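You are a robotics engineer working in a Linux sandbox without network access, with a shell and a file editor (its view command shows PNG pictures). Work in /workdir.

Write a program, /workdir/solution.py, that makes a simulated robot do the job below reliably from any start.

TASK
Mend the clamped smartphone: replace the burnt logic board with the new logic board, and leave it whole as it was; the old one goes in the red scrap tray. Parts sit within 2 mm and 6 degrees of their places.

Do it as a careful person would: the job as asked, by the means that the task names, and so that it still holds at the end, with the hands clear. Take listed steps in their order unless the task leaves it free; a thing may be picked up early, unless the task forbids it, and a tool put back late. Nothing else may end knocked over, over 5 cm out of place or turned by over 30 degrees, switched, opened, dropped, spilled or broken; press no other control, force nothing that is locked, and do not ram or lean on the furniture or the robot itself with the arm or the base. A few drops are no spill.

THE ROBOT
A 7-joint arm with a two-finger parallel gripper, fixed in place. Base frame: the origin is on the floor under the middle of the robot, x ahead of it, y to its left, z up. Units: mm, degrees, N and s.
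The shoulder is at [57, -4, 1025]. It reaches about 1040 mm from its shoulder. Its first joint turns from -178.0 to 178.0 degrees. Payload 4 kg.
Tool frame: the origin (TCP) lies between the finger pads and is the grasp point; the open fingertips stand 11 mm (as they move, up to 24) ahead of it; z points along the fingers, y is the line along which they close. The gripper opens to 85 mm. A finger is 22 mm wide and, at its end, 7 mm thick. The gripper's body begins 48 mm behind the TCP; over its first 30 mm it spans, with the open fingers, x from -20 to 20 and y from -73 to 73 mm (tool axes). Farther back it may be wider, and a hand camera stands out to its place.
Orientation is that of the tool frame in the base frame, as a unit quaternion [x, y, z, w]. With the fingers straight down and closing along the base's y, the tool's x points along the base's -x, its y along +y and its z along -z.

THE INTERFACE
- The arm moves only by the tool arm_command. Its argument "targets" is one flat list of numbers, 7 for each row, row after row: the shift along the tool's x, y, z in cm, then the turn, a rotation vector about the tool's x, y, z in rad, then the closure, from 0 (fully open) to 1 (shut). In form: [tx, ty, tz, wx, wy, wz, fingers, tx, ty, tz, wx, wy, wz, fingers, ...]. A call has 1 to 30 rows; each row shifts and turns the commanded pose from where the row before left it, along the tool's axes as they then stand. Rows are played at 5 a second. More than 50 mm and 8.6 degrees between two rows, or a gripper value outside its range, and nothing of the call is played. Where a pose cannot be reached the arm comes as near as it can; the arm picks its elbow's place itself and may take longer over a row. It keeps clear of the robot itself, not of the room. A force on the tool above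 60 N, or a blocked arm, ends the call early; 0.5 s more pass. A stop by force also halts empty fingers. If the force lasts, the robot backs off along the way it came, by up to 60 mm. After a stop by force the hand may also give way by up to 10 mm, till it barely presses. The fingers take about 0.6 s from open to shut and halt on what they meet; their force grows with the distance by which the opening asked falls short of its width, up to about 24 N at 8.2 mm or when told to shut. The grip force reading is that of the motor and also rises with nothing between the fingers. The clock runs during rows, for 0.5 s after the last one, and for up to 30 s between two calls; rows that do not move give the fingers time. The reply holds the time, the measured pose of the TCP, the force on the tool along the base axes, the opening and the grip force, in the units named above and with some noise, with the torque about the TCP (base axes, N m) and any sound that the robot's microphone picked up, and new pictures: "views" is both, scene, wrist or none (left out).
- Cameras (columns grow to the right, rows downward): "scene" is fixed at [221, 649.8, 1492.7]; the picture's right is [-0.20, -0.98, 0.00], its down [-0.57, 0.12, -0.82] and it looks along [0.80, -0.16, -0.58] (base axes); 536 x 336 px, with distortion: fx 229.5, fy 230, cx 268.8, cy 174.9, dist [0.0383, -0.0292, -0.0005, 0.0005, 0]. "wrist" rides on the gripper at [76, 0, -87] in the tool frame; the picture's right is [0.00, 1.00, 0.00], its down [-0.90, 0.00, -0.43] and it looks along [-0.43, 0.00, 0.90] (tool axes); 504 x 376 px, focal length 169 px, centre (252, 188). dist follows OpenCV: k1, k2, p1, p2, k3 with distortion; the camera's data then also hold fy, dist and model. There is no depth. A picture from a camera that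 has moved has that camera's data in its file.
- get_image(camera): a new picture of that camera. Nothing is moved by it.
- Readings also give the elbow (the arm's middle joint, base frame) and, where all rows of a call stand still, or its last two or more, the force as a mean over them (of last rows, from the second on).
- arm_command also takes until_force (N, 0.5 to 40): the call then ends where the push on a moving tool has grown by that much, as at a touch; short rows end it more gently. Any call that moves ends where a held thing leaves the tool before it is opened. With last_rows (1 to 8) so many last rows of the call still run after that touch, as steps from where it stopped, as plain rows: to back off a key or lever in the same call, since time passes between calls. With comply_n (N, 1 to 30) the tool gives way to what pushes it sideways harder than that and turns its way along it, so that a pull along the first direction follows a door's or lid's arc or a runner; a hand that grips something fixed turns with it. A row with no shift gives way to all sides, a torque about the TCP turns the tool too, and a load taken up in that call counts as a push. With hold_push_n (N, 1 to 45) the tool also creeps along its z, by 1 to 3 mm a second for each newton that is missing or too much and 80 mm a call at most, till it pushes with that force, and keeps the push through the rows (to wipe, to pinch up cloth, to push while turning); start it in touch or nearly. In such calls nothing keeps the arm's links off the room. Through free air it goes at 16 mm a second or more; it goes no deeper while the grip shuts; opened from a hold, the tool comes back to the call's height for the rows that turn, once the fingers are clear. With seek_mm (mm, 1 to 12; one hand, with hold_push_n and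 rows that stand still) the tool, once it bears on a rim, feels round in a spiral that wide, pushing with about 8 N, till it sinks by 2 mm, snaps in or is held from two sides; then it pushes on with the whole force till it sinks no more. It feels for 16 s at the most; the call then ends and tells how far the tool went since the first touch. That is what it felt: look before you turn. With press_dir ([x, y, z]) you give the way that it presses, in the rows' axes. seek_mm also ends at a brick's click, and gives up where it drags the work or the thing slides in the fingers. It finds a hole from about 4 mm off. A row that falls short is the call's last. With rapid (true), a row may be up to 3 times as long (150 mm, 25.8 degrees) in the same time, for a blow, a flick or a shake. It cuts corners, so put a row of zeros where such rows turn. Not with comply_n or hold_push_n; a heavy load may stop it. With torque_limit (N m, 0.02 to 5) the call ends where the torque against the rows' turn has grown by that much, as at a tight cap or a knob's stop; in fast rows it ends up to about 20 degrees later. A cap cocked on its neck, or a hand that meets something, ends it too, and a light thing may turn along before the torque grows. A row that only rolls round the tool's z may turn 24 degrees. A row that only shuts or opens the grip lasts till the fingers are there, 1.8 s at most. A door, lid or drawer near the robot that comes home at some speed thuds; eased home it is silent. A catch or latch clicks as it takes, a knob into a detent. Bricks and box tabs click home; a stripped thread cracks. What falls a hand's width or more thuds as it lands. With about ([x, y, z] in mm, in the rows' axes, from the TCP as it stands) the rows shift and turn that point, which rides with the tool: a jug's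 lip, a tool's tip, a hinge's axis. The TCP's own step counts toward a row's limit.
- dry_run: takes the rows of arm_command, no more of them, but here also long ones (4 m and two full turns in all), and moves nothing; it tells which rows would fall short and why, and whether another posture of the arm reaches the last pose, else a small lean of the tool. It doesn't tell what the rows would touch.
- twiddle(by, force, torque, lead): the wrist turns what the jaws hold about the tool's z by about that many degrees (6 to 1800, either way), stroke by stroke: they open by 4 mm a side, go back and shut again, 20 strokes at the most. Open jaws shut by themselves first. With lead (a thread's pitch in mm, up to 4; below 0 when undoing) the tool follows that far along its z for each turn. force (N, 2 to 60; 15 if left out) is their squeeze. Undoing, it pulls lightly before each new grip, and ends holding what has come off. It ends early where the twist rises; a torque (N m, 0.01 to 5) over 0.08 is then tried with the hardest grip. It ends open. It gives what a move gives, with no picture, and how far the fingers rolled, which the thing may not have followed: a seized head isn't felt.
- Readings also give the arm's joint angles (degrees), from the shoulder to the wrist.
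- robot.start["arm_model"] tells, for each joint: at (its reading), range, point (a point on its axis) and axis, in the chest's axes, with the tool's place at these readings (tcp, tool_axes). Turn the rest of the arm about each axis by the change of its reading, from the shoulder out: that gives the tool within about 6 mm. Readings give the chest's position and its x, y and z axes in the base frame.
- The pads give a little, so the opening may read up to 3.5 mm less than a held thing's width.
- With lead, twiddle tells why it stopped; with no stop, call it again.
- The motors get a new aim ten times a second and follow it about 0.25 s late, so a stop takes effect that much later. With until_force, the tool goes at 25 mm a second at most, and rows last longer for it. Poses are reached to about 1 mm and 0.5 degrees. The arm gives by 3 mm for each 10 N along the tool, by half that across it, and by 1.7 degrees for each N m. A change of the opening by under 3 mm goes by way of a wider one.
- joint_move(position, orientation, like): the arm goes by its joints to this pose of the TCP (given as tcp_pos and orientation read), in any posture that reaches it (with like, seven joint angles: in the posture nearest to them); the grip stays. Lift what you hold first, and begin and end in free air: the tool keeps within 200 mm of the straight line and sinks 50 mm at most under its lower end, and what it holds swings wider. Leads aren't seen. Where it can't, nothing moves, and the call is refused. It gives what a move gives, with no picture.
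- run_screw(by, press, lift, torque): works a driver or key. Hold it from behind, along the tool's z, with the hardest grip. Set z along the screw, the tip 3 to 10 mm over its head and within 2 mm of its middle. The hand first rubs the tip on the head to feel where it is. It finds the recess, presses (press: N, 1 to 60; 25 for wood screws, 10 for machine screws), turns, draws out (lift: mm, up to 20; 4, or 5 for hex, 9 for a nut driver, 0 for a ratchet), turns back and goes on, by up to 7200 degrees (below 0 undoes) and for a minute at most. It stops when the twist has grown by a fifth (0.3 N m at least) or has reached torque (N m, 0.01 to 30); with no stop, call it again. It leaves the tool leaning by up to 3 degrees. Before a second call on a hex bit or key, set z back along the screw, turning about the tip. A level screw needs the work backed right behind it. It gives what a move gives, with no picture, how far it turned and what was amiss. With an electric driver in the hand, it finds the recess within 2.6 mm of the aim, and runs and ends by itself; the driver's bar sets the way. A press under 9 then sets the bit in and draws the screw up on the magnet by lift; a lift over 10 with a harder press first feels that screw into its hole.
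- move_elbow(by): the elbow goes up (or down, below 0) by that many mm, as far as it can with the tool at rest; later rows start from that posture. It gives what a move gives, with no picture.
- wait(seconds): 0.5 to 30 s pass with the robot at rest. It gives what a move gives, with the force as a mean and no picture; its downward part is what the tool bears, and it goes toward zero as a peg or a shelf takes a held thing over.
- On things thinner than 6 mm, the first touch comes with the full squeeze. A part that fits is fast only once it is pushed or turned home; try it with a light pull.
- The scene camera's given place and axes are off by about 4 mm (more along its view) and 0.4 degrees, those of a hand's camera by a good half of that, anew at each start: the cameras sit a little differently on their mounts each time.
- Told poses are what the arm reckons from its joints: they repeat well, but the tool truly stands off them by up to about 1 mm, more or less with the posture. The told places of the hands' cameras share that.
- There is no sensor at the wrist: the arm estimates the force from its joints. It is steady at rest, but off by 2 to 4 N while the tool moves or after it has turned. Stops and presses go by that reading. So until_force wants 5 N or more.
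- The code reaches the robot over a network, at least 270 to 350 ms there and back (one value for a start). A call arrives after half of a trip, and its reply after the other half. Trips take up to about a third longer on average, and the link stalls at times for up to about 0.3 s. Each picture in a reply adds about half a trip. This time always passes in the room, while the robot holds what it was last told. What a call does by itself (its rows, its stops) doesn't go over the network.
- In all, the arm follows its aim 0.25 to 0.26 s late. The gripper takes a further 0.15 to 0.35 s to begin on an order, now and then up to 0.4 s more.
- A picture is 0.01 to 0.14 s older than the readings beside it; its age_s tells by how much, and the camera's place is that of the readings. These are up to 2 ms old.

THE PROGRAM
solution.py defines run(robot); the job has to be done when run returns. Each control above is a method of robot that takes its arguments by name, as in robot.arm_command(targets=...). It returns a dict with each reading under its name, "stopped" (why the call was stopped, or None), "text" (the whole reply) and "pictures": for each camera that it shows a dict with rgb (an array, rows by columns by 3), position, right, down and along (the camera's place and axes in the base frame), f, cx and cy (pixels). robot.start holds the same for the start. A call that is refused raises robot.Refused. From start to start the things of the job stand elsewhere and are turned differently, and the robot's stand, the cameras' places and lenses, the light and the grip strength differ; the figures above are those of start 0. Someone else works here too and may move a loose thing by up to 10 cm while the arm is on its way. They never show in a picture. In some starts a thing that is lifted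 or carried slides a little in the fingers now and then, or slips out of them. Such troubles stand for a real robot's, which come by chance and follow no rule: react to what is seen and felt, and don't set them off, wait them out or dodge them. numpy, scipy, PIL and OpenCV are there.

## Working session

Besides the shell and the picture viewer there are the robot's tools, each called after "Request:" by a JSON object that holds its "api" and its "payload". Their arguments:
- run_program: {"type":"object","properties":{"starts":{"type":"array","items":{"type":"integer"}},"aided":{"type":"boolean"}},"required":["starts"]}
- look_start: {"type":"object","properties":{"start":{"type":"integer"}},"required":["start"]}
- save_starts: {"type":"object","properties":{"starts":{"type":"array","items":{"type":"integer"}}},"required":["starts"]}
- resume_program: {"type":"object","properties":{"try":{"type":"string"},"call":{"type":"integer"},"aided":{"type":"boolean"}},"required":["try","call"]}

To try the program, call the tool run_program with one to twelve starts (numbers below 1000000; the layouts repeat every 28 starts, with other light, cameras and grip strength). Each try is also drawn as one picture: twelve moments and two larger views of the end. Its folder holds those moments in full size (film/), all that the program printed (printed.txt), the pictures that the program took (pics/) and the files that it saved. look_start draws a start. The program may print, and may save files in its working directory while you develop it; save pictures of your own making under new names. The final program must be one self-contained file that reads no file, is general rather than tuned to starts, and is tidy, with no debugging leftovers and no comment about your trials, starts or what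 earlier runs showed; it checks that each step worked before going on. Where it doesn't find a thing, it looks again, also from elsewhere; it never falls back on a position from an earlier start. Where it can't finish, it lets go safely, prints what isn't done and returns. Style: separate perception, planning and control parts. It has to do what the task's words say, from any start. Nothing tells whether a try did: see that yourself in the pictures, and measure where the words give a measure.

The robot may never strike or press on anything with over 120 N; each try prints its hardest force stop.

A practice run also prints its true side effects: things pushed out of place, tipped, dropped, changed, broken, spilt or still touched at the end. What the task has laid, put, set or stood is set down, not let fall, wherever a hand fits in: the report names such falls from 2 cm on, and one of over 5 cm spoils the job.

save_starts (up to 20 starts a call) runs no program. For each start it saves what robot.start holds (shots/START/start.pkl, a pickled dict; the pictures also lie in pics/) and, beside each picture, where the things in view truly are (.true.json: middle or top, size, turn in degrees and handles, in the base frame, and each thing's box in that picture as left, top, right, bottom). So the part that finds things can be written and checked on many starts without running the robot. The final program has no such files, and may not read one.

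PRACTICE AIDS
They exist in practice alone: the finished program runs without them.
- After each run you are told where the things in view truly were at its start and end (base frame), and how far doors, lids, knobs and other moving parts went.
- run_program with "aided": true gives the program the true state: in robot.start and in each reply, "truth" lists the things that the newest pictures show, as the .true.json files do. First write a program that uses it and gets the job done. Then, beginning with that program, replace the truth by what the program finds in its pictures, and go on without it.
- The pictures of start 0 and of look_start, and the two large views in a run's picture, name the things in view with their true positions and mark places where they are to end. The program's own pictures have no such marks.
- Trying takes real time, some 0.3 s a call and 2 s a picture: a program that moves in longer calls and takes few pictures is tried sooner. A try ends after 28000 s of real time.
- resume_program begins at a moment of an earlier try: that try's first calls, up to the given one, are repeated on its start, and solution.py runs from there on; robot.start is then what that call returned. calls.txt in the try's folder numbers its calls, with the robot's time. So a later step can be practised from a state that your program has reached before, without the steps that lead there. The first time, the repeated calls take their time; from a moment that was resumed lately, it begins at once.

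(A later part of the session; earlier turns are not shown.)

```bash
cd /workdir && ls && wc -l src/*.py dev/*.py && cat src/a_geometry.py src/b_shapes.py
```

```text
dev
pics
runs
shots
solution.py
src
start0
  112 src/a_geometry.py
   91 src/b_shapes.py
  369 src/c_perception.py
  162 src/d_planning.py
  133 src/e_arm.py
  455 src/f_job.py
   76 dev/cal.py
   23 dev/e1.py
   23 dev/e2.py
   28 dev/e3.py
   19 dev/e4.py
   40 dev/e5.py
   27 dev/e6.py
   25 dev/e7.py
    9 dev/e8.py
   21 dev/e9.py
    5 dev/ed.py
   36 dev/edges.py
  127 dev/lib.py
   54 dev/log.py
   18 dev/meas.py
   19 dev/slides.py
   19 dev/sum.py
   15 dev/survey.py
   45 dev/t.py
   10 dev/v.py
   34 dev/x1.py
 1995 total
"""Replace the logic board of a clamped smartphone.

The phone is opened layer by layer (shell, guard, ribbon), the burnt board goes
into the scrap tray, and the new board and the three layers go back in.  Every
place comes from the wrist camera and from touch.

Units are mm, degrees and N.  A pose is a 4 x 4 matrix in the base frame.  The
frame of a part lies in the middle of its underside, with x toward the camera
end of the phone and z up.
"""
from dataclasses import dataclass, replace

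import cv2
import numpy as np
from scipy.optimize import least_squares
from scipy.spatial.transform import Rotation

inv = np.linalg.inv
UP = np.array([0.0, 0.0, 1.0])


class GiveUp(Exception):
    """The job cannot be carried on."""


# =============================================================================
# Geometry
# =============================================================================

def pose(x=0.0, y=0.0, z=0.0, yaw=0.0, pitch=0.0, roll=0.0):
    result = np.eye(4)
    result[:3, :3] = Rotation.from_euler("ZYX", [yaw, pitch, roll], degrees=True).as_matrix()
    result[:3, 3] = x, y, z
    return result


def from_twist(twist):
    """The pose for three shifts and a rotation vector in degrees."""
    result = np.eye(4)
    result[:3, :3] = Rotation.from_rotvec(np.radians(twist[3:6])).as_matrix()
    result[:3, 3] = twist[:3]
    return result


def to_twist(frame):
    return np.r_[frame[:3, 3], np.degrees(Rotation.from_matrix(frame[:3, :3]).as_rotvec())]


def apply(frame, points):
    return np.asarray(points, float) @ frame[:3, :3].T + frame[:3, 3]


def heading(frame):
    return np.degrees(np.arctan2(frame[1, 0], frame[0, 0]))


def tilt(frame):
    return np.degrees(np.arccos(np.clip(abs(frame[2, 2]), 0, 1)))


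def wrap(angle):
    return (angle + 180) % 360 - 180


def levelled(frame, z=None):
    return pose(frame[0, 3], frame[1, 3], frame[2, 3] if z is None else z, heading(frame))


def raised(frame, by, up=UP):
    return pose(*(by * up)) @ frame


def at_height(frame, z):
    return raised(frame, z - frame[2, 3])


def apart(a, b):
    """Horizontal distance between two poses."""
    return np.linalg.norm(a[:2, 3] - b[:2, 3])


def pointing_down(x, y, z, yaw, pitch=0.0):
    """Tool pose with the fingers down, its x along yaw, leaning about its y."""
    return pose(x, y, z, yaw, roll=180) @ pose(pitch=pitch)


FINGER_HALF_WIDTH = 11.0
FULL_OPENING = 85.0
CAMERA_IN_TOOL = (76.0, 0.0, -87.0)


def fingertip(opening):
    """How far the fingertips stand ahead of the TCP at this opening."""
    return float(np.interp(opening, [0, 10, 24, 36, 48, 58, 70, 78, 85.3],
                           [24.9, 25.2, 24.8, 23.9, 22.3, 20.3, 17.3, 14.7, 11.8]))


def hand_points(opening):
    """Points on the fingers, the gripper's body and the camera, in the tool frame."""
    tip = fingertip(opening)
    rings = [(FINGER_HALF_WIDTH, out, tip - back) for out in (0, 3.5, 7) for back in (0, 6, 14, 30)]
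    rings += [(14, 20, tip - 45), (20, 31, -48)]
    points = [(x * half, side * (opening / 2 + out), z)
              for half, out, z in rings for x in (-1, -0.5, 0, 0.5, 1) for side in (-1, 1)]
    return np.array(points + [(CAMERA_IN_TOOL[0] + 20, y, CAMERA_IN_TOOL[2] + 12) for y in (-45, 0, 45)])


def lowest_point(tool, opening):
    """Height of the lowest corner of the fingertips."""
    return apply(tool, [[x, 0, fingertip(opening)] for x in (-FINGER_HALF_WIDTH, FINGER_HALF_WIDTH)])[:, 2].min()


# =============================================================================
# What the things look like
# =============================================================================

def edge(xy, normals, z, weight):
    """Points along an edge, as rows of x, y, z, the level normal and a weight."""
    count = len(xy)
    return np.c_[xy, np.full(count, z), np.broadcast_to(normals, (count, 2)), np.full(count, weight)]


def box(x0, x1, y0, y1, z, corner=1.0, sides="WESN", weight=1.0):
    """The straight sides of a rectangle: W and E end it in x, S and N in y."""
    def along(a, b):
        return np.linspace(a + corner, b - corner, max(3, int((b - a - 2 * corner) / 2) + 1))
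    lines = {"W": ([(x0, y) for y in along(y0, y1)], (-1, 0)), "E": ([(x1, y) for y in along(y0, y1)], (1, 0)),
             "S": ([(x, y0) for x in along(x0, x1)], (0, -1)), "N": ([(x, y1) for x in along(x0, x1)], (0, 1))}
    return [edge(*lines[side], z, weight) for side in sides]


def disc(x, y, radius, z, weight=1.0):
    angles = np.linspace(0, 2 * np.pi, 12, endpoint=False)
    normals = np.c_[np.cos(angles), np.sin(angles)]
    return [edge([x, y] + radius * normals, normals, z, weight)]


def ramp(values, low, high):
    return np.clip((values - low) / (high - low), 0, 1)


def tint(rgb, colour):
    """How well each pixel fits a colour, from 0 to 1, whatever its brightness."""
    red, green, blue = np.moveaxis(np.log(rgb.astype(np.float32) + 8), -1, 0)
    if colour == "blue":
        return ramp(blue - red, 0.2, 0.35) * ramp(blue - green, 0.03, 0.12)
    if colour == "red":
        return ramp(red - green, 0.35, 0.5) * ramp(blue - green, -0.45, -0.3)
    if colour == "green":
        return ramp(green - red, 0.03, 0.18) * ramp(green - blue, 0.0, 0.1)
    if colour == "orange":
        return ramp(red - blue, 0.45, 0.8) * ramp(green - blue, 0.2, 0.4) * ramp(red - green, 0.08, 0.2)
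    if colour == "wood":
        return ramp(green - blue, 0.15, 0.35) * ramp(green - red, -0.45, -0.35)
    return ramp(blue - red, -0.12, 0.02) * ramp(red - blue, -0.5, -0.35)


class Shape:
    """A thing as the camera knows it: its edges and where it shows its colour."""

    def __init__(self, name, size, face, colour, patches, edges):
        self.name, self.size, self.face, self.colour, self.patches = name, size, face, colour, patches
        table = np.concatenate(edges)
        self.points, self.weights = table[:, :3], table[:, 5]
        self.normals = np.c_[table[:, 3:5], np.zeros(len(table))]
        self.coloured = np.array([(x, y, face) for x0, x1, y0, y1 in patches
                                  for x in np.arange(x0, x1 + 0.1, 2) for y in np.arange(y0, y1 + 0.1, 2)])
        self.radius = np.hypot(size[0], size[1]) / 2


SHELL = Shape("back shell", (122, 58, 8.3), 8.3, "blue", [(-56, 44, -24, 24)],
              box(-60.8, 60.8, -28.8, 28.8, 8.3, corner=8) + disc(51.3, 13.7, 3.8, 8.5, weight=2) + disc(51.3, 3.9, 1.7, 8.3))

GUARD = Shape("board guard", (36, 51, 4), 4, "slate", [(-15, 5, 2, 22), (-16, -13, -22, 0), (10, 16, -22, 6)],
              box(-18.2, 18.3, -25.5, 25.5, 3.8, corner=3, weight=0.4)
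              + box(-10.1, 6.6, -18.6, -2.1, 4, weight=2) + disc(12.2, 13.4, 4, 3.8, weight=1.5))

RIBBON = Shape("ribbon connector", (82, 12, 3), 2.6, "orange", [(-31, 31, -4, 4)],
               box(-33, 33, -5.1, 5.1, 2.6, sides="SN", weight=0.5) + box(-33, 33, -5, 5, 2.8, sides="WE", weight=2)
               + box(-41.1, -33, -6.1, 6.1, 3, sides="WSN") + box(33, 41.1, -6.1, 6.1, 3.2, sides="ESN"))

BOARD = Shape("logic board", (36, 51, 5), 2.4, "green", [(-16, -10, -23, -8), (12, 16, -18, 6), (-2, 6, 13, 23)],
              box(-18.3, 14, -25.4, 25.4, 2.4, sides="WSN") + box(-18, 18.2, -20.4, 20.4, 2.4, sides="E")
              + box(-7.1, 10, -21, -3, 4) + box(-15.4, -4.1, 13, 22, 4, weight=1.5)
              + box(-6.1, 2.9, 1, 10, 3.5, weight=0.5) + box(6.9, 16.2, 9, 18.3, 5, weight=0.5)
              + box(-17, -10.6, -5.1, 5.1, 2.7))

TRAY = Shape("scrap tray", (90, 110, 18), 18, "red", [(-40, 40, -50, 50)], box(-45, 45, -55, 55, 18, corner=8))

BLOCK = Shape("board block", (80, 90, 16), 7.3, "wood", [(-38, -30, -42, 42), (30, 38, -42, 42)],
              box(-40, 40, -45, 45, 7.3, corner=3))

# The clamp's frame lies on the bench under the middle of the phone.
CLAMP_SIZE = (190, 78, 28)
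TRAY_FLOOR = 4.0

# What the fingers must keep out of, as blocks: x and y of the middle, length, width and height.
CLAMP_SOLIDS = [(0, 0, 164, 77, 9), (0, 0, 122, 57, 19.5), (0, 0, 140, 38, 19.5), (95, 0, 50, 10, 19)]
TRAY_SOLIDS = [(0, 0, 90, 110, TRAY_FLOOR)] + [block for s in (-1, 1) for block in
                                               ((s * 43, 0, 5, 110, 18), (0, s * 53, 90, 5, 18))]
BLOCK_SOLIDS = [(0, 0, 80, 90, 7.3), (0, 0, 20, 30, 16)]
```

```bash
cd /workdir && cat src/c_perception.py
```

```text
# =============================================================================
# Perception
# =============================================================================

class Mount:
    """How the wrist camera truly sits against its told pose."""

    def __init__(self):
        self.error = np.eye(4)


class View:
    """One wrist picture, with the poses of the camera and of the tool."""

    def __init__(self, picture, tool, opening, mount):
        self.rgb, self.tool, self.mount = picture["rgb"], tool, mount
        self.focal = picture["f"]
        self.centre = np.array([picture["cx"], picture["cy"]]) - 0.5
        left, _, right = np.linalg.svd(np.column_stack([picture[k] for k in ("right", "down", "along")]))
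        self.told = pose(*apply(tool, CAMERA_IN_TOOL))
        self.told[:3, :3] = left @ right
        self.shade = blur(np.sqrt(self.rgb.astype(np.float32) + 10), 0.6)
        self.clear = self._clear_of_fingers(opening)

    @property
    def camera(self):
        return self.told @ self.mount.error

    def project(self, points, camera=None):
        local = apply(inv(self.camera if camera is None else camera), points)
        return local[..., :2] / np.maximum(local[..., 2:], 1.0) * self.focal + self.centre

    def on_plane(self, pixels, z, camera=None):
        """Where the rays of these pixels meet the level plane at height z."""
        camera = self.camera if camera is None else camera
        flat = (np.asarray(pixels, float) - self.centre) / self.focal
        rays = np.concatenate([flat, np.ones(flat.shape[:-1] + (1,))], -1) @ camera[:3, :3].T
        return camera[:3, 3] + rays * ((z - camera[2, 3]) / np.minimum(rays[..., 2], -1e-3))[..., None]

    def shows(self, pixels):
        return sample(self.clear, pixels, cv2.INTER_NEAREST) > 0

    def top_view(self, grid):
        """The picture laid on a level grid of points, and where it is valid."""
        pixels = self.project(grid)
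        magnification = np.minimum(*(np.linalg.norm(np.gradient(pixels, axis=a), axis=-1) for a in (0, 1)))
        return sample(self.rgb, pixels, cv2.INTER_CUBIC), self.shows(pixels) & (magnification > 0.3)

    def _clear_of_fingers(self, opening):
        height, width = self.rgb.shape[:2]
        mask = np.zeros((height, width), np.uint8)
        mask[2:int(0.765 * height), 2:-2] = 1
        tip = fingertip(opening) + 1
        for side in (-1, 1):
            near, far, outer = self.project(apply(self.tool, [
                [FINGER_HALF_WIDTH + 1, side * (opening / 2 - 0.7), tip],
                [-FINGER_HALF_WIDTH, side * (opening / 2 - 0.7), tip],
                [FINGER_HALF_WIDTH + 1, side * (opening / 2 + 9), tip]]))
            outline = [outer, near, far, (far[0], height), outer + (side * width, height), outer + (side * width, 0.6 * width)]
            cv2.fillPoly(mask, [np.round(outline).astype(np.int32)], 0)
        return mask


def sample(image, pixels, method=cv2.INTER_LINEAR):
    """The image's values at pixel positions given in an array of any shape."""
    pixels = np.clip(np.asarray(pixels, np.float32), -1e4, 1e4)
    table = pixels if pixels.ndim == 3 else pixels.reshape(1, -1, 2)
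    values = cv2.remap(image, table, None, method)
    return values.reshape(pixels.shape[:-1] + image.shape[2:])


def blur(image, sigma):
    return cv2.GaussianBlur(image, (0, 0), sigma)


def level_grid(frame, half_x, half_y, step=1.0):
    """Points on the xy plane of a frame, as rows (y) and columns (x)."""
    x, y = np.meshgrid(np.arange(-half_x, half_x + 0.1, step), np.arange(-half_y, half_y + 0.1, step))
    return apply(frame, np.stack([x, y, np.zeros_like(x)], -1))


# How far a thing may be off its expected pose: x, y, z in mm and three turns in degrees.
LYING = (3, 3, 0.01, 0.01, 0.01, 3)
LYING_AT_ANY_HEIGHT = (4, 4, 6, 0.01, 0.01, 4)
ANYHOW = (4, 4, 6, 6, 6, 4)
HELD = (0.5, 0.3, 0.2, 0.2, 0.3, 0.5)
SLID = (5, 0.7, 3, 1.5, 8, 3)


@dataclass
class Fit:
    """A thing's pose and the evidence for it, each from 0 to 1."""
    pose: np.ndarray
    edges: float
    colour: float
    seen: float

    @property
    def good(self):
        return self.seen > 0.4 and (self.edges > 0.75 or (self.edges > 0.62 and self.colour > 0.3))

    @property
    def score(self):
        return (self.edges + 0.4 * self.colour) * min(1.0, self.seen / 0.7)


@dataclass
class Matches:
    """For each edge point of a shape, the nearest clear edge in a picture."""
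    pixels: np.ndarray
    across: np.ndarray
    offset: np.ndarray
    strength: np.ndarray
    visible: np.ndarray


def edge_matches(shape, frame, view, reach):
    """Pair the shape's edge points with the picture's edges up to reach pixels away."""
    start = view.project(apply(frame, shape.points))
    along = view.project(apply(frame, shape.points + 0.5 * np.cross([0, 0, 1], shape.normals))) - start
    along /= np.maximum(np.linalg.norm(along, axis=1, keepdims=True), 1e-6)
    across = along[:, ::-1] * [-1, 1]
    rows = np.arange(len(start))

    steps = np.arange(-reach - 1.5, reach + 1.51, 0.25)
    line = start[:, None] + steps[None, :, None] * across[:, None]
    strips = np.stack([sample(view.shade, line + d * along[:, None]) for d in (-1, 0, 1)])
    profile = strips.mean(0)
    slope = np.linalg.norm(profile[:, 4:] - profile[:, :-4], axis=-1)
    steps = steps[2:-2]
    before, here, after = slope[:, :-2], slope[:, 1:-1], slope[:, 2:]
    peaks = (here >= before) & (here > after)
    merit = peaks * np.sqrt(here) * np.exp(-0.5 * (steps[1:-1] / (0.7 * reach)) ** 2)
    best = np.argmax(merit, axis=1)
    b, h, a = before[rows, best], here[rows, best], after[rows, best]
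    offset = steps[1:-1][best] + 0.125 * (b - a) / np.minimum(b - 2 * h + a, -1e-6)
    sideways = np.linalg.norm(strips[2] - strips[0], axis=-1)[rows, best + 3] / 2
    strength = ramp(h, 0.2, 0.7) * ramp(h / (sideways + 0.02), 1.2, 2.5) * peaks[rows, best]
    visible = view.shows(start + 1.5 * across) & view.shows(start - 1.5 * across)
    return Matches(start + offset[:, None] * across, across, offset, strength, visible)


def fit(shape, views, guess, slack, reaches=(4, 3, 2, 1.5, 1.2), pivot=0.0, start=(0, 0, 0, 0, 0, 0)):
    """Refine a pose by laying the shape's edges on those of the pictures.

    slack tells by how much the thing may be off the guess: three shifts along
    its own axes, and three turns about the point at x = pivot.
    """
    slack, twist = np.asarray(slack, float), np.asarray(start, float)
    before, after = guess @ pose(pivot), pose(-pivot)
    for reach in reaches:
        matches = [edge_matches(shape, before @ from_twist(twist) @ after, view, reach) for view in views]

        def misfit(candidate):
            points = apply(before @ from_twist(candidate) @ after, shape.points)
            return np.concatenate([np.sum((view.project(points) - m.pixels) * m.across, axis=1)
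                                   for view, m in zip(views, matches)])

        trust = np.concatenate([shape.weights * m.strength * m.visible for m in matches]) / 0.7 ** 2
        error = misfit(twist)
        jacobian = np.column_stack([(misfit(twist + 0.01 * unit) - error) / 0.01 for unit in np.eye(6)])
        change = np.zeros(6)
        for _ in range(6):
            weights = trust / (1 + ((error + jacobian @ change) / (0.3 * reach)) ** 2)
            normal = jacobian.T @ (weights[:, None] * jacobian) + np.diag(slack ** -2)
            change = -np.linalg.solve(normal, jacobian.T @ (weights * error) + twist * slack ** -2)
        twist = twist + change
    return assess(shape, views, before @ from_twist(twist) @ after)


def best_of(fits):
    """The fit with the most evidence, or None if none is good."""
    return max((f for f in fits if f.good), key=lambda f: f.score, default=None)


def assess(shape, views, frame):
    """The evidence that the thing lies at this pose."""
    found = total = 0.0
    seen = np.zeros(len(shape.points), bool)
    colours = []
    for view in views:
        m = edge_matches(shape, frame, view, 1.5)
        found += np.sum(shape.weights * m.visible * m.strength * (abs(m.offset) < 0.9))
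        total += np.sum(shape.weights * m.visible)
        seen |= m.visible
        pixels = view.project(apply(frame, shape.coloured))
        colours.append(tint(sample(view.rgb, pixels), shape.colour)[view.shows(pixels)])
    colours = np.concatenate(colours)
    return Fit(frame, found / max(total, 1.0), colours.mean() if len(colours) else 0.0,
               np.average(seen, weights=shape.weights))


def as_seen(shape, view, frame):
    """The shape with its points moved onto this picture's edges, to follow a held part by."""
    m = edge_matches(shape, frame, view, 1.5)
    keep = m.visible & (m.strength > 0.5) & (abs(m.offset) < 1.3)
    if keep.sum() < 30:
        return shape
    points = view.on_plane(m.pixels, shape.points[:, 2], inv(frame) @ view.camera)
    edges = np.c_[points, shape.normals[:, :2], shape.weights][keep]
    return Shape(shape.name, shape.size, shape.face, shape.colour, shape.patches, [edges])


def follow(shape, view, guess, pivot):
    """The pose of a held part: the guess, unless the picture clearly shows that it has slid."""
    steady = fit(shape, [view], guess, HELD, reaches=(1.5, 1.2), pivot=pivot)
    if steady.edges < 0.85:
        slid = best_of(fit(shape, [view], guess, SLID, reaches=(3, 2, 1.5, 1.2), pivot=pivot, start=(x, 0, 0, 0, pitch, 0))
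                       for x in (0, -3, 3, -6, 6, -10, 10) for pitch in (0, -6, 6, -14, 14, -26, 26))
        if slid and slid.edges > steady.edges + 0.15:
            return slid.pose
    return steady.pose if steady.good and apart(steady.pose, guess) > 0.4 else guess


def search_map(shape, view, grid):
    """Edge direction (at twice its angle, so that its sign drops out) and colour, from above."""
    rgb, valid = view.top_view(grid)
    shade = blur(np.sqrt(rgb.astype(np.float32) + 10), 0.8)
    dx, dy = (cv2.Sobel(shade, cv2.CV_32F, *order, scale=1 / 8) for order in ((1, 0), (0, 1)))
    cosine, sine = (dx * dx - dy * dy).sum(-1), (2 * dx * dy).sum(-1)
    norm = np.hypot(cosine, sine) + 0.06
    layers = np.dstack([cosine / norm, sine / norm, tint(rgb, shape.colour)])
    return layers * cv2.erode(valid.astype(np.uint8), np.ones((5, 5)))[..., None]


def search_template(shape, yaw):
    half = int(shape.radius) + 3
    template = np.zeros((2 * half + 1, 2 * half + 1, 3), np.float32)
    turn = pose(yaw=yaw)
    normals = shape.normals @ turn[:3, :3].T
    angle = 2 * np.arctan2(normals[:, 1], normals[:, 0])
    share = shape.weights / shape.weights.sum()
    for points, layer, values in ((shape.points, 0, share * np.cos(angle)),
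                                  (shape.points, 1, share * np.sin(angle)),
                                  (shape.coloured, 2, 0.5 / len(shape.coloured))):
        x, y = np.round(apply(turn, points)[:, :2] + half).astype(int).T
        np.add.at(template[..., layer], (y, x), values)
    return blur(template, 0.7)


def search(shape, view, around, radius, turn=180, count=4):
    """Rough poses of a level thing within radius mm and turn degrees of a pose, best first."""
    half = int(radius) + int(shape.radius) + 3
    layers = search_map(shape, view, level_grid(raised(around, shape.face), half, half))
    step = min(5.0, 180 / shape.radius)
    yaws = np.arange(-turn, turn + 0.1, step)
    scores = np.stack([cv2.matchTemplate(layers, search_template(shape, yaw), cv2.TM_CCORR) for yaw in yaws])
    poses = []
    for _ in range(count):
        k, y, x = np.unravel_index(np.argmax(scores), scores.shape)
        if scores[k, y, x] < 0.3:
            break
        poses.append(around @ pose(x - int(radius), y - int(radius), yaw=yaws[k]))
        scores[abs(wrap(yaws - yaws[k])) < 25, max(0, y - 10):y + 11, max(0, x - 10):x + 11] = 0
    return poses


def blue_patches(view):
    """Rough clamp poses for the blue patches that have a phone's shape and red jaws at their ends."""
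    mask = ((tint(view.rgb, "blue") > 0.5) & (view.clear > 0)).astype(np.uint8)
    mask = cv2.morphologyEx(mask, cv2.MORPH_OPEN, np.ones((2, 2)))
    red = cv2.dilate(tint(view.rgb, "red"), np.ones((5, 5)))
    eye = view.camera[:3, 3]
    found = []
    for contour in cv2.findContours(mask, cv2.RETR_EXTERNAL, cv2.CHAIN_APPROX_NONE)[0]:
        if cv2.contourArea(contour) < 80:
            continue
        outline = (view.on_plane(contour[:, 0], eye[2] - 100) - eye)[:, :2].astype(np.float32)
        middle, (length, width), yaw = cv2.minAreaRect(outline)
        if length < width:
            length, width, yaw = width, length, yaw + 90
        if not 1.5 < length / max(width, 1e-3) < 2.7 or cv2.contourArea(cv2.convexHull(outline)) < 0.75 * length * width:
            continue
        scale = SHELL.size[0] / length
        top = pose(*(eye + scale * np.r_[middle, -100]), yaw)
        jaws = [sample(red, view.project(apply(top, [[end * x, y, -5] for x in (64, 68) for y in (-10, 0, 10)]))).max()
                for end in (-1, 1)]
        if max(jaws) > 0.4 and 80 < 100 * scale < 800:
            found.append((sum(jaws) + min(scale, 5) / 5, raised(top, -CLAMP_SIZE[2])))
    return [frame for _, frame in sorted(found, key=lambda item: -item[0])]


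def bench_texture(view, grid):
    """The fine grain of the picture laid on the bench, and where it is valid."""
    rgb, valid = view.top_view(grid)
    grey = np.log(cv2.cvtColor(rgb, cv2.COLOR_RGB2GRAY).astype(np.float32) + 10)
    weight = valid.astype(np.float32)
    fine, coarse = (blur(grey * weight, sigma) / np.maximum(blur(weight, sigma), 1e-3) for sigma in (0.8, 4))
    return (fine - coarse) * weight, valid


def match_patch(first, second, y, x, half, reach):
    """Where a patch of the first image lies in the second, or None."""
    outer = half + reach
    scores = cv2.matchTemplate(second[y - outer:y + outer + 1, x - outer:x + outer + 1],
                               first[y - half:y + half + 1, x - half:x + half + 1], cv2.TM_CCOEFF_NORMED)
    row, column = np.unravel_index(scores.argmax(), scores.shape)
    if scores[row, column] < 0.65 or min(row, column) == 0 or max(row, column) == 2 * reach:
        return None
    s = scores[row - 1:row + 2, column - 1:column + 2]
    cross = (s[2, 2] + s[0, 0] - s[2, 0] - s[0, 2]) / 4
    curvature = np.array([[s[1, 2] + s[1, 0] - 2 * s[1, 1], cross], [cross, s[2, 1] + s[0, 1] - 2 * s[1, 1]]])
    if np.linalg.eigvalsh(curvature).max() > -0.04:
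        return None
    fraction = -np.linalg.solve(curvature, [(s[1, 2] - s[1, 0]) / 2, (s[2, 1] - s[0, 1]) / 2])
    return np.array([x + column - reach, y + row - reach]) + fraction


def bench_matches(views, bench, reach, half=12):
    """Pixels of the same bench spots, for each pair of views."""
    grid = level_grid(bench, 240, 170)
    textures = []
    for view in views:
        grain, valid = bench_texture(view, grid)
        rgb = view.top_view(grid)[0]
        valid &= (rgb[..., 0] > rgb[..., 2]) & (tint(rgb, "red") < 0.5)
        textures.append((grain, cv2.erode(valid.astype(np.uint8), np.ones((2 * half + 1,) * 2)) > 0))
    border = half + reach
    spots = [(y, x) for y in range(border, grid.shape[0] - border, 18) for x in range(border, grid.shape[1] - border, 18)]
    pairs = []
    for i, (first, first_valid) in enumerate(textures):
        for j, (second, second_valid) in enumerate(textures[:i]):
            hits = [((x, y), match_patch(first, second, y, x, half, reach))
                    for y, x in spots if first_valid[y, x] and second_valid[y, x]]
            hits = np.array([hit for hit in hits if hit[1] is not None])
            if len(hits):
                places = apply(bench, np.dstack([hits - [240, 170], np.zeros(hits.shape[:2])]))
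                pairs.append((i, j, views[i].project(places[:, 0]), views[j].project(places[:, 1])))
    return pairs


def calibrate(views, bench, felt=False):
    """Find the camera's mounting error from the bench's grain; return the bench's height, or None.

    If the given bench's height has been felt, it is taken as it is.
    """
    mount = views[0].mount
    unknowns = np.r_[to_twist(mount.error), bench[2, 3], np.zeros(3 * len(views))]
    for reach in (10, 5):
        pairs = bench_matches(views, at_height(bench, unknowns[6]), reach)
        if sum(len(pair[2]) for pair in pairs) < 60:
            return None

        def misfit(x):
            stand_off = x[7:].reshape(-1, 3)
            cameras = [pose(*d) @ view.told @ from_twist(x) for view, d in zip(views, stand_off)]
            z = bench[2, 3] if felt else x[6]
            errors = [views[j].project(views[i].on_plane(a, z, cameras[i]), cameras[j]) - b for i, j, a, b in pairs]
            return np.r_[np.concatenate(errors).ravel(), x[:3] / 30, x[3:6] / 3, x[6] - z, stand_off.ravel() / 2]

        for loss, scale in (("soft_l1", 0.3), ("cauchy", 0.25)):
            solution = least_squares(misfit, unknowns, loss=loss, f_scale=scale, max_nfev=25)
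            unknowns = solution.x
        mount.error = from_twist(unknowns)
    return unknowns[6] if np.median(abs(solution.fun)) < 0.35 else None


def doubtful_ground(views, grid):
    """Where the pictures, laid on the bench, disagree: things stand there, or the bench has ended."""
    textures = [bench_texture(view, grid) for view in views]
    mismatch, count = np.zeros(grid.shape[:2]), np.zeros(grid.shape[:2])
    for i, (first, first_valid) in enumerate(textures):
        for second, second_valid in textures[:i]:
            both = cv2.erode((first_valid & second_valid).astype(np.uint8), np.ones((9, 9)))
            mismatch += both * blur((first - second) ** 2, 3) / (blur(first ** 2 + second ** 2, 3) + 0.015 ** 2)
            count += both
    return blur(np.where(count > 0, mismatch / np.maximum(count, 1), 1.0), 3)
```

```bash
cd /workdir && cat src/d_planning.py src/e_arm.py
```

```text
# =============================================================================
# Planning
# =============================================================================

@dataclass(frozen=True)
class Grip:
    """A way to hold a part.

    The pads meet the part at its x, and the lowest point of the closed
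    fingertips stands at its z.  yaw turns the hand from its usual way, in
    which the camera is over the part's -x end.  pitch leans the hand about the
    line on which the fingers close, so that only their corners reach down.
    """
    x: float
    z: float
    pitch: float
    width: float
    opening: float
    yaw: float = 0.0

    @property
    def squeeze(self):
        """The opening to ask for, so as to hold with the full force."""
        return self.width - (8.8 if self.width > 20 else 4.0)

    @property
    def advance(self):
        """How far the fingertips move forward as they close."""
        return fingertip(self.width) - fingertip(self.opening)

    def tool(self, part):
        side = np.sign(self.pitch)
        corner = pose(-FINGER_HALF_WIDTH * side, 0, fingertip(self.width))
        return part @ pose(self.x, yaw=self.yaw) @ pointing_down(3 * side, 0, self.z, 180, self.pitch) @ inv(corner)

    def overlap(self, part, solids):
        """How deep the hand would reach into the worst of these blocks."""
        points = apply(self.tool(part), np.r_[hand_points(self.opening), hand_points(self.width)])
        return max((np.multiply(size, [0.5, 0.5, 1]) - abs(apply(inv(frame), points))).min(axis=1).max()
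                   for frame, size in solids)


@dataclass(eq=False)
class Part:
    """A part of the phone, and what is known of it."""
    name: str
    shape: Shape
    home: tuple                 # x and z of its seat in the clamp's frame
    fitting: tuple              # the grips with which the fingers fit into the phone
    snaps: bool = True
    place: np.ndarray = None    # where it last lay
    lost: bool = False
    seat: np.ndarray = None     # where it was seen in the phone
    held_by: Grip = None
    in_hand: np.ndarray = None
    looks: Shape = None         # its edges as the camera saw them in the hand

    def grips(self):
        """The fitting grips first, then others that serve to fetch the part."""
        yield from self.fitting
        length, width, height = self.shape.size
        usual = self.fitting[0]
        places = {RIBBON: (usual.x, -usual.x), SHELL: (0, 20, -20, 40, -40)}.get(self.shape, (0, 8, -8))
        for z in (0.0, height / 4, height / 2):
            for x in places:
                for pitch in (-12, 12, -22, 22, 32, 42):
                    for yaw in (0, 180):
                        yield Grip(x, z, pitch, usual.width, width + 7, yaw)
                    if length < 70 and x == 0:
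                        for yaw in (-90, 90):
                            yield Grip(0, z - 0.5, pitch, length + 0.3, length + 9, yaw)


def phone_parts():
    board_grips = (Grip(-5, -0.4, -15, 50.8, 55.5), Grip(4, -0.4, 15, 50.8, 55.5), Grip(4, -0.4, 24, 50.8, 55.5))
    return (Part("back shell", SHELL, (0, 19.6), (Grip(0, 1.5, 0, 58, 68),)),
            Part("board guard", GUARD, (39, 22), (Grip(-4, 0.4, -6, 50.8, 58), Grip(3, 0.4, 8, 50.8, 58))),
            Part("ribbon connector", RIBBON, (-11, 22), (Grip(36.5, -0.2, -12, 11.9, 16),)),
            Part("burnt logic board", BOARD, (39, 19.5), board_grips, snaps=False),
            Part("new logic board", BOARD, (39, 19.5), board_grips, snaps=False))


class Workspace:
    """Where the arm can put its hand."""
    ROLL_LIMIT = 150.0

    def __init__(self, start):
        points = np.array(start["arm_model"]["point"]) + start["chest position"]
        tcp = np.array(start["arm_model"]["tcp"]) + start["chest position"]
        self.shoulder = np.r_[points[0, :2], points[1, 2]]
        self.span = np.linalg.norm(points[3] - points[1]) + np.linalg.norm(points[5] - points[3])
        self.hand = np.linalg.norm(tcp - points[5])

    def wrist(self, tool):
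        return apply(tool, [0, 0, -self.hand]) - self.shoulder

    def azimuth(self, frame):
        x, y = frame[:2, 3] - self.shoulder[:2]
        return np.degrees(np.arctan2(y, x))

    def roll(self, tool):
        """About the angle of the last joint at this pose."""
        return wrap(heading(tool) - self.azimuth(tool))

    def allows(self, tool, margin=8.0):
        return np.linalg.norm(self.wrist(tool)) < self.span - margin and abs(self.roll(tool)) < self.ROLL_LIMIT

    def pulled_in(self, tool, margin=15.0):
        """The pose, drawn toward the robot as far as the arm's length demands."""
        x, y, z = self.wrist(tool)
        excess = max(0.0, 1 - np.sqrt(max((self.span - margin) ** 2 - z * z, 0.0)) / np.hypot(x, y))
        return pose(-x * excess, -y * excess) @ tool

    def viewpoint(self, x, y, z, yaw, pitch):
        """The tool pose that puts the camera at x, y, z, or as near as it can get."""
        return self.pulled_in(pointing_down(x, y, z, yaw, pitch) @ inv(pose(*CAMERA_IN_TOOL)))

    def lookout(self, azimuth):
        """A high pose near the robot from which the camera looks down and outward."""
        x, y, _ = apply(pose(*self.shoulder, azimuth), [420, 0, 0])
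        return self.viewpoint(x, y, self.shoulder[2] + 190, azimuth, 25)


class BenchPlan:
    """The bench around the clamp, as a map with one cell to the mm."""
    HALF = (380, 200)

    def __init__(self, clamp, tray, views):
        self.clamp = clamp
        self.doubtful = (doubtful_ground(views, level_grid(clamp, *self.HALF)) > 0.58).astype(np.uint8)
        # A tall leaflet stands behind the tray, where the hand would meet it.
        self.doubtful[:, self.HALF[0] + int((inv(clamp) @ tray)[0, 3]):] = 1

    def paint(self, layer, frame, size):
        corners = np.array([[-1, -1, 0], [1, -1, 0], [1, 1, 0], [-1, 1, 0]]) * size / 2
        cells = apply(inv(self.clamp) @ levelled(frame), corners)[:, :2] + self.HALF
        cv2.fillConvexPoly(layer, np.round(cells).astype(np.int32), 1)

    def rule_out(self, frame, size):
        self.paint(self.doubtful, frame, size)

    def free_spot(self, part, things, workspace):
        """A bare spot where the part can lie: near its seat, and with room for the fingers."""
        taken = np.zeros_like(self.doubtful)
        for frame, size in things:
            self.paint(taken, frame, size)
        length, width = part.shape.size[:2]
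        cost = np.full(taken.shape, np.inf)
        x, y = np.meshgrid(*(np.arange(-half, half + 1) for half in self.HALF))
        for margin in (0, 3, 6, 9):
            blocked = cv2.dilate(self.doubtful, np.ones((width + 2 * margin + 1, length + 2 * margin + 1)), borderValue=1)
            blocked |= cv2.dilate(taken, np.ones((int(part.fitting[0].opening) + 2 * margin + 19, length + 2 * margin + 25)))
            cost = np.where(blocked, cost, np.hypot(x - part.home[0], y) - 20 * margin)
        usable = np.isfinite(cost) & (x % 3 == 0) & (y % 3 == 0)
        for place in np.c_[x[usable], y[usable]][np.argsort(cost[usable])]:
            spot = self.clamp @ pose(*place)
            in_reach = [workspace.allows(raised(grip.tool(spot), 45), 15) for grip in (part.held_by, *part.fitting)]
            if in_reach[0] and any(in_reach[1:]):
                return spot
        raise GiveUp(f"there is no free spot on the bench for the {part.name}")


# =============================================================================
# Control: the arm
# =============================================================================

class Setback(Exception):
    """A step went wrong and can be tried again."""


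class Arm:
    """Moves, touches and pictures, in terms of poses."""
    PRESS = 3.0

    def __init__(self, robot, workspace):
        self.robot, self.workspace = robot, workspace
        self.mount = Mount()
        self.sounds = []
        self.take(robot.start)
        self.aim = self.tool
        self.asked_opening = FULL_OPENING

    def take(self, reply):
        self.reply = reply
        self.tool = pose(*reply["tcp_pos"])
        self.tool[:3, :3] = Rotation.from_quat(reply["orientation"]).as_matrix()
        self.opening = reply["gripper_width"]
        for line in reply["text"].splitlines():
            if line.startswith("heard:"):
                self.sounds += [sound.strip() for sound in line[6:].split(",")]

    @property
    def lowest(self):
        return lowest_point(self.tool, self.opening)

    def view(self):
        return View(self.reply["pictures"]["wrist"], self.tool, self.opening, self.mount)

    def path(self, target, step, turn):
        """Poses from the aim to the target; the hand turns the way its last joint has room for."""
        space, start = self.workspace, self.aim
        joint = self.reply["joint angles"][6]
        spin = (space.roll(target) - (joint + wrap(space.roll(start) - joint))
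                + wrap(space.azimuth(target) - space.azimuth(start)))
        if abs(wrap(spin)) < 20:
            spin = wrap(spin)
        lean = to_twist(inv(pose(yaw=spin) @ start) @ target)[3:]
        shift = target[:3, 3] - start[:3, 3]
        count = int(max(1, np.ceil(np.linalg.norm(shift) / step), np.ceil(np.hypot(spin, 1.3 * np.linalg.norm(lean)) / turn)))
        poses = []
        for share in np.arange(1, count + 1) / count:
            poses.append(pose(yaw=share * spin) @ start @ from_twist(np.r_[0, 0, 0, share * lean]))
            poses[-1][:3, 3] = start[:3, 3] + share * shift
        return poses

    def move(self, target, step=35.0, turn=7.0, opening=None, rest=0, picture=False, **options):
        """Go straight to a pose.  Returns False if a touch ended the move early."""
        if opening is not None:
            self.asked_opening = opening
        closure = float(np.clip(1 - self.asked_opening / FULL_OPENING, 0, 1))
        poses = [self.aim] + self.path(target, step, turn) + [target] * rest
        twists = [to_twist(inv(a) @ b) for a, b in zip(poses, poses[1:])]
        rows = [[*(t[:3] / 10), *np.radians(t[3:]), closure] for t in twists]
        for first in range(0, len(rows), 30):
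            if picture and first + 30 >= len(rows):
                options["views"] = "wrist"
            self.take(self.robot.arm_command(targets=[float(v) for row in rows[first:first + 30] for v in row], **options))
            if self.reply["stopped"]:
                self.aim = self.tool
                if "left the tool" in self.reply["stopped"]:
                    raise Setback("it slipped out of the fingers")
                if "until_force" not in options:
                    raise Setback("the arm was stopped: " + self.reply["stopped"])
                return False
        self.aim = target
        if np.linalg.norm(target[:3, 3] - self.tool[:3, 3]) > 20:
            self.aim = self.tool
            raise Setback("the arm fell short of a pose")
        return True

    def home_in(self, target, tolerance=0.35, tries=3, **options):
        """Go to a pose in free air and trim the aim until the readings agree with it."""
        self.move(target, **options)
        for _ in range(tries):
            error = to_twist(inv(self.tool) @ target)
            if np.linalg.norm(error[:3]) < tolerance and np.linalg.norm(error[3:]) < 0.4:
                break
            self.move(self.aim @ from_twist(0.55 * error))
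            self.aim = target

    def lift(self, by, up=UP, **options):
        return self.move(raised(self.aim, by, up), **options)

    def above(self, frame, up=UP):
        """How far the tool stands above a pose."""
        return (self.tool[:3, 3] - frame[:3, 3]) @ up

    def feel_down(self, depth, step=1.0, up=UP):
        """Lower the hand until it bears lightly on something.  Returns whether it does.

        The force reading alone can deceive, so a touch counts only if the hand
        then fails to follow a further short step.
        """
        goal = raised(self.aim, -depth, up)
        while depth > 0.1 and not self.lift(-depth, up, step=step, until_force=5):
            stop = self.tool
            self.lift(-self.PRESS, up, step=1, rest=1)
            if self.above(stop, up) > -self.PRESS / 2:
                return True
            depth = (self.aim[:3, 3] - goal[:3, 3]) @ up
        return False

    def ease(self, by=0.0, up=UP, **options):
        """Take the pressure off after a touch, and rise by so much more."""
        self.lift(self.above(self.aim, up) + by, up, step=2, **options)

    def set_opening(self, opening, picture=False):
        self.move(self.aim, opening=opening, rest=3, picture=picture)

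    def look(self, target=None, **options):
        self.move(self.aim if target is None else target, rest=1, picture=True, **options)
        return self.view()

    def unfold(self, target):
        """Go by the joints to a high pose, in the posture with the elbow up."""
        space = self.workspace
        like = [space.azimuth(target), 10, 0, 85, 0, 70, space.roll(target)]
        try:
            self.take(self.robot.joint_move(position=target[:3, 3].tolist(), like=[float(a) for a in like],
                                            orientation=Rotation.from_matrix(target[:3, :3]).as_quat().tolist()))
            self.aim = self.tool
        except self.robot.Refused:
            self.move(target)
```

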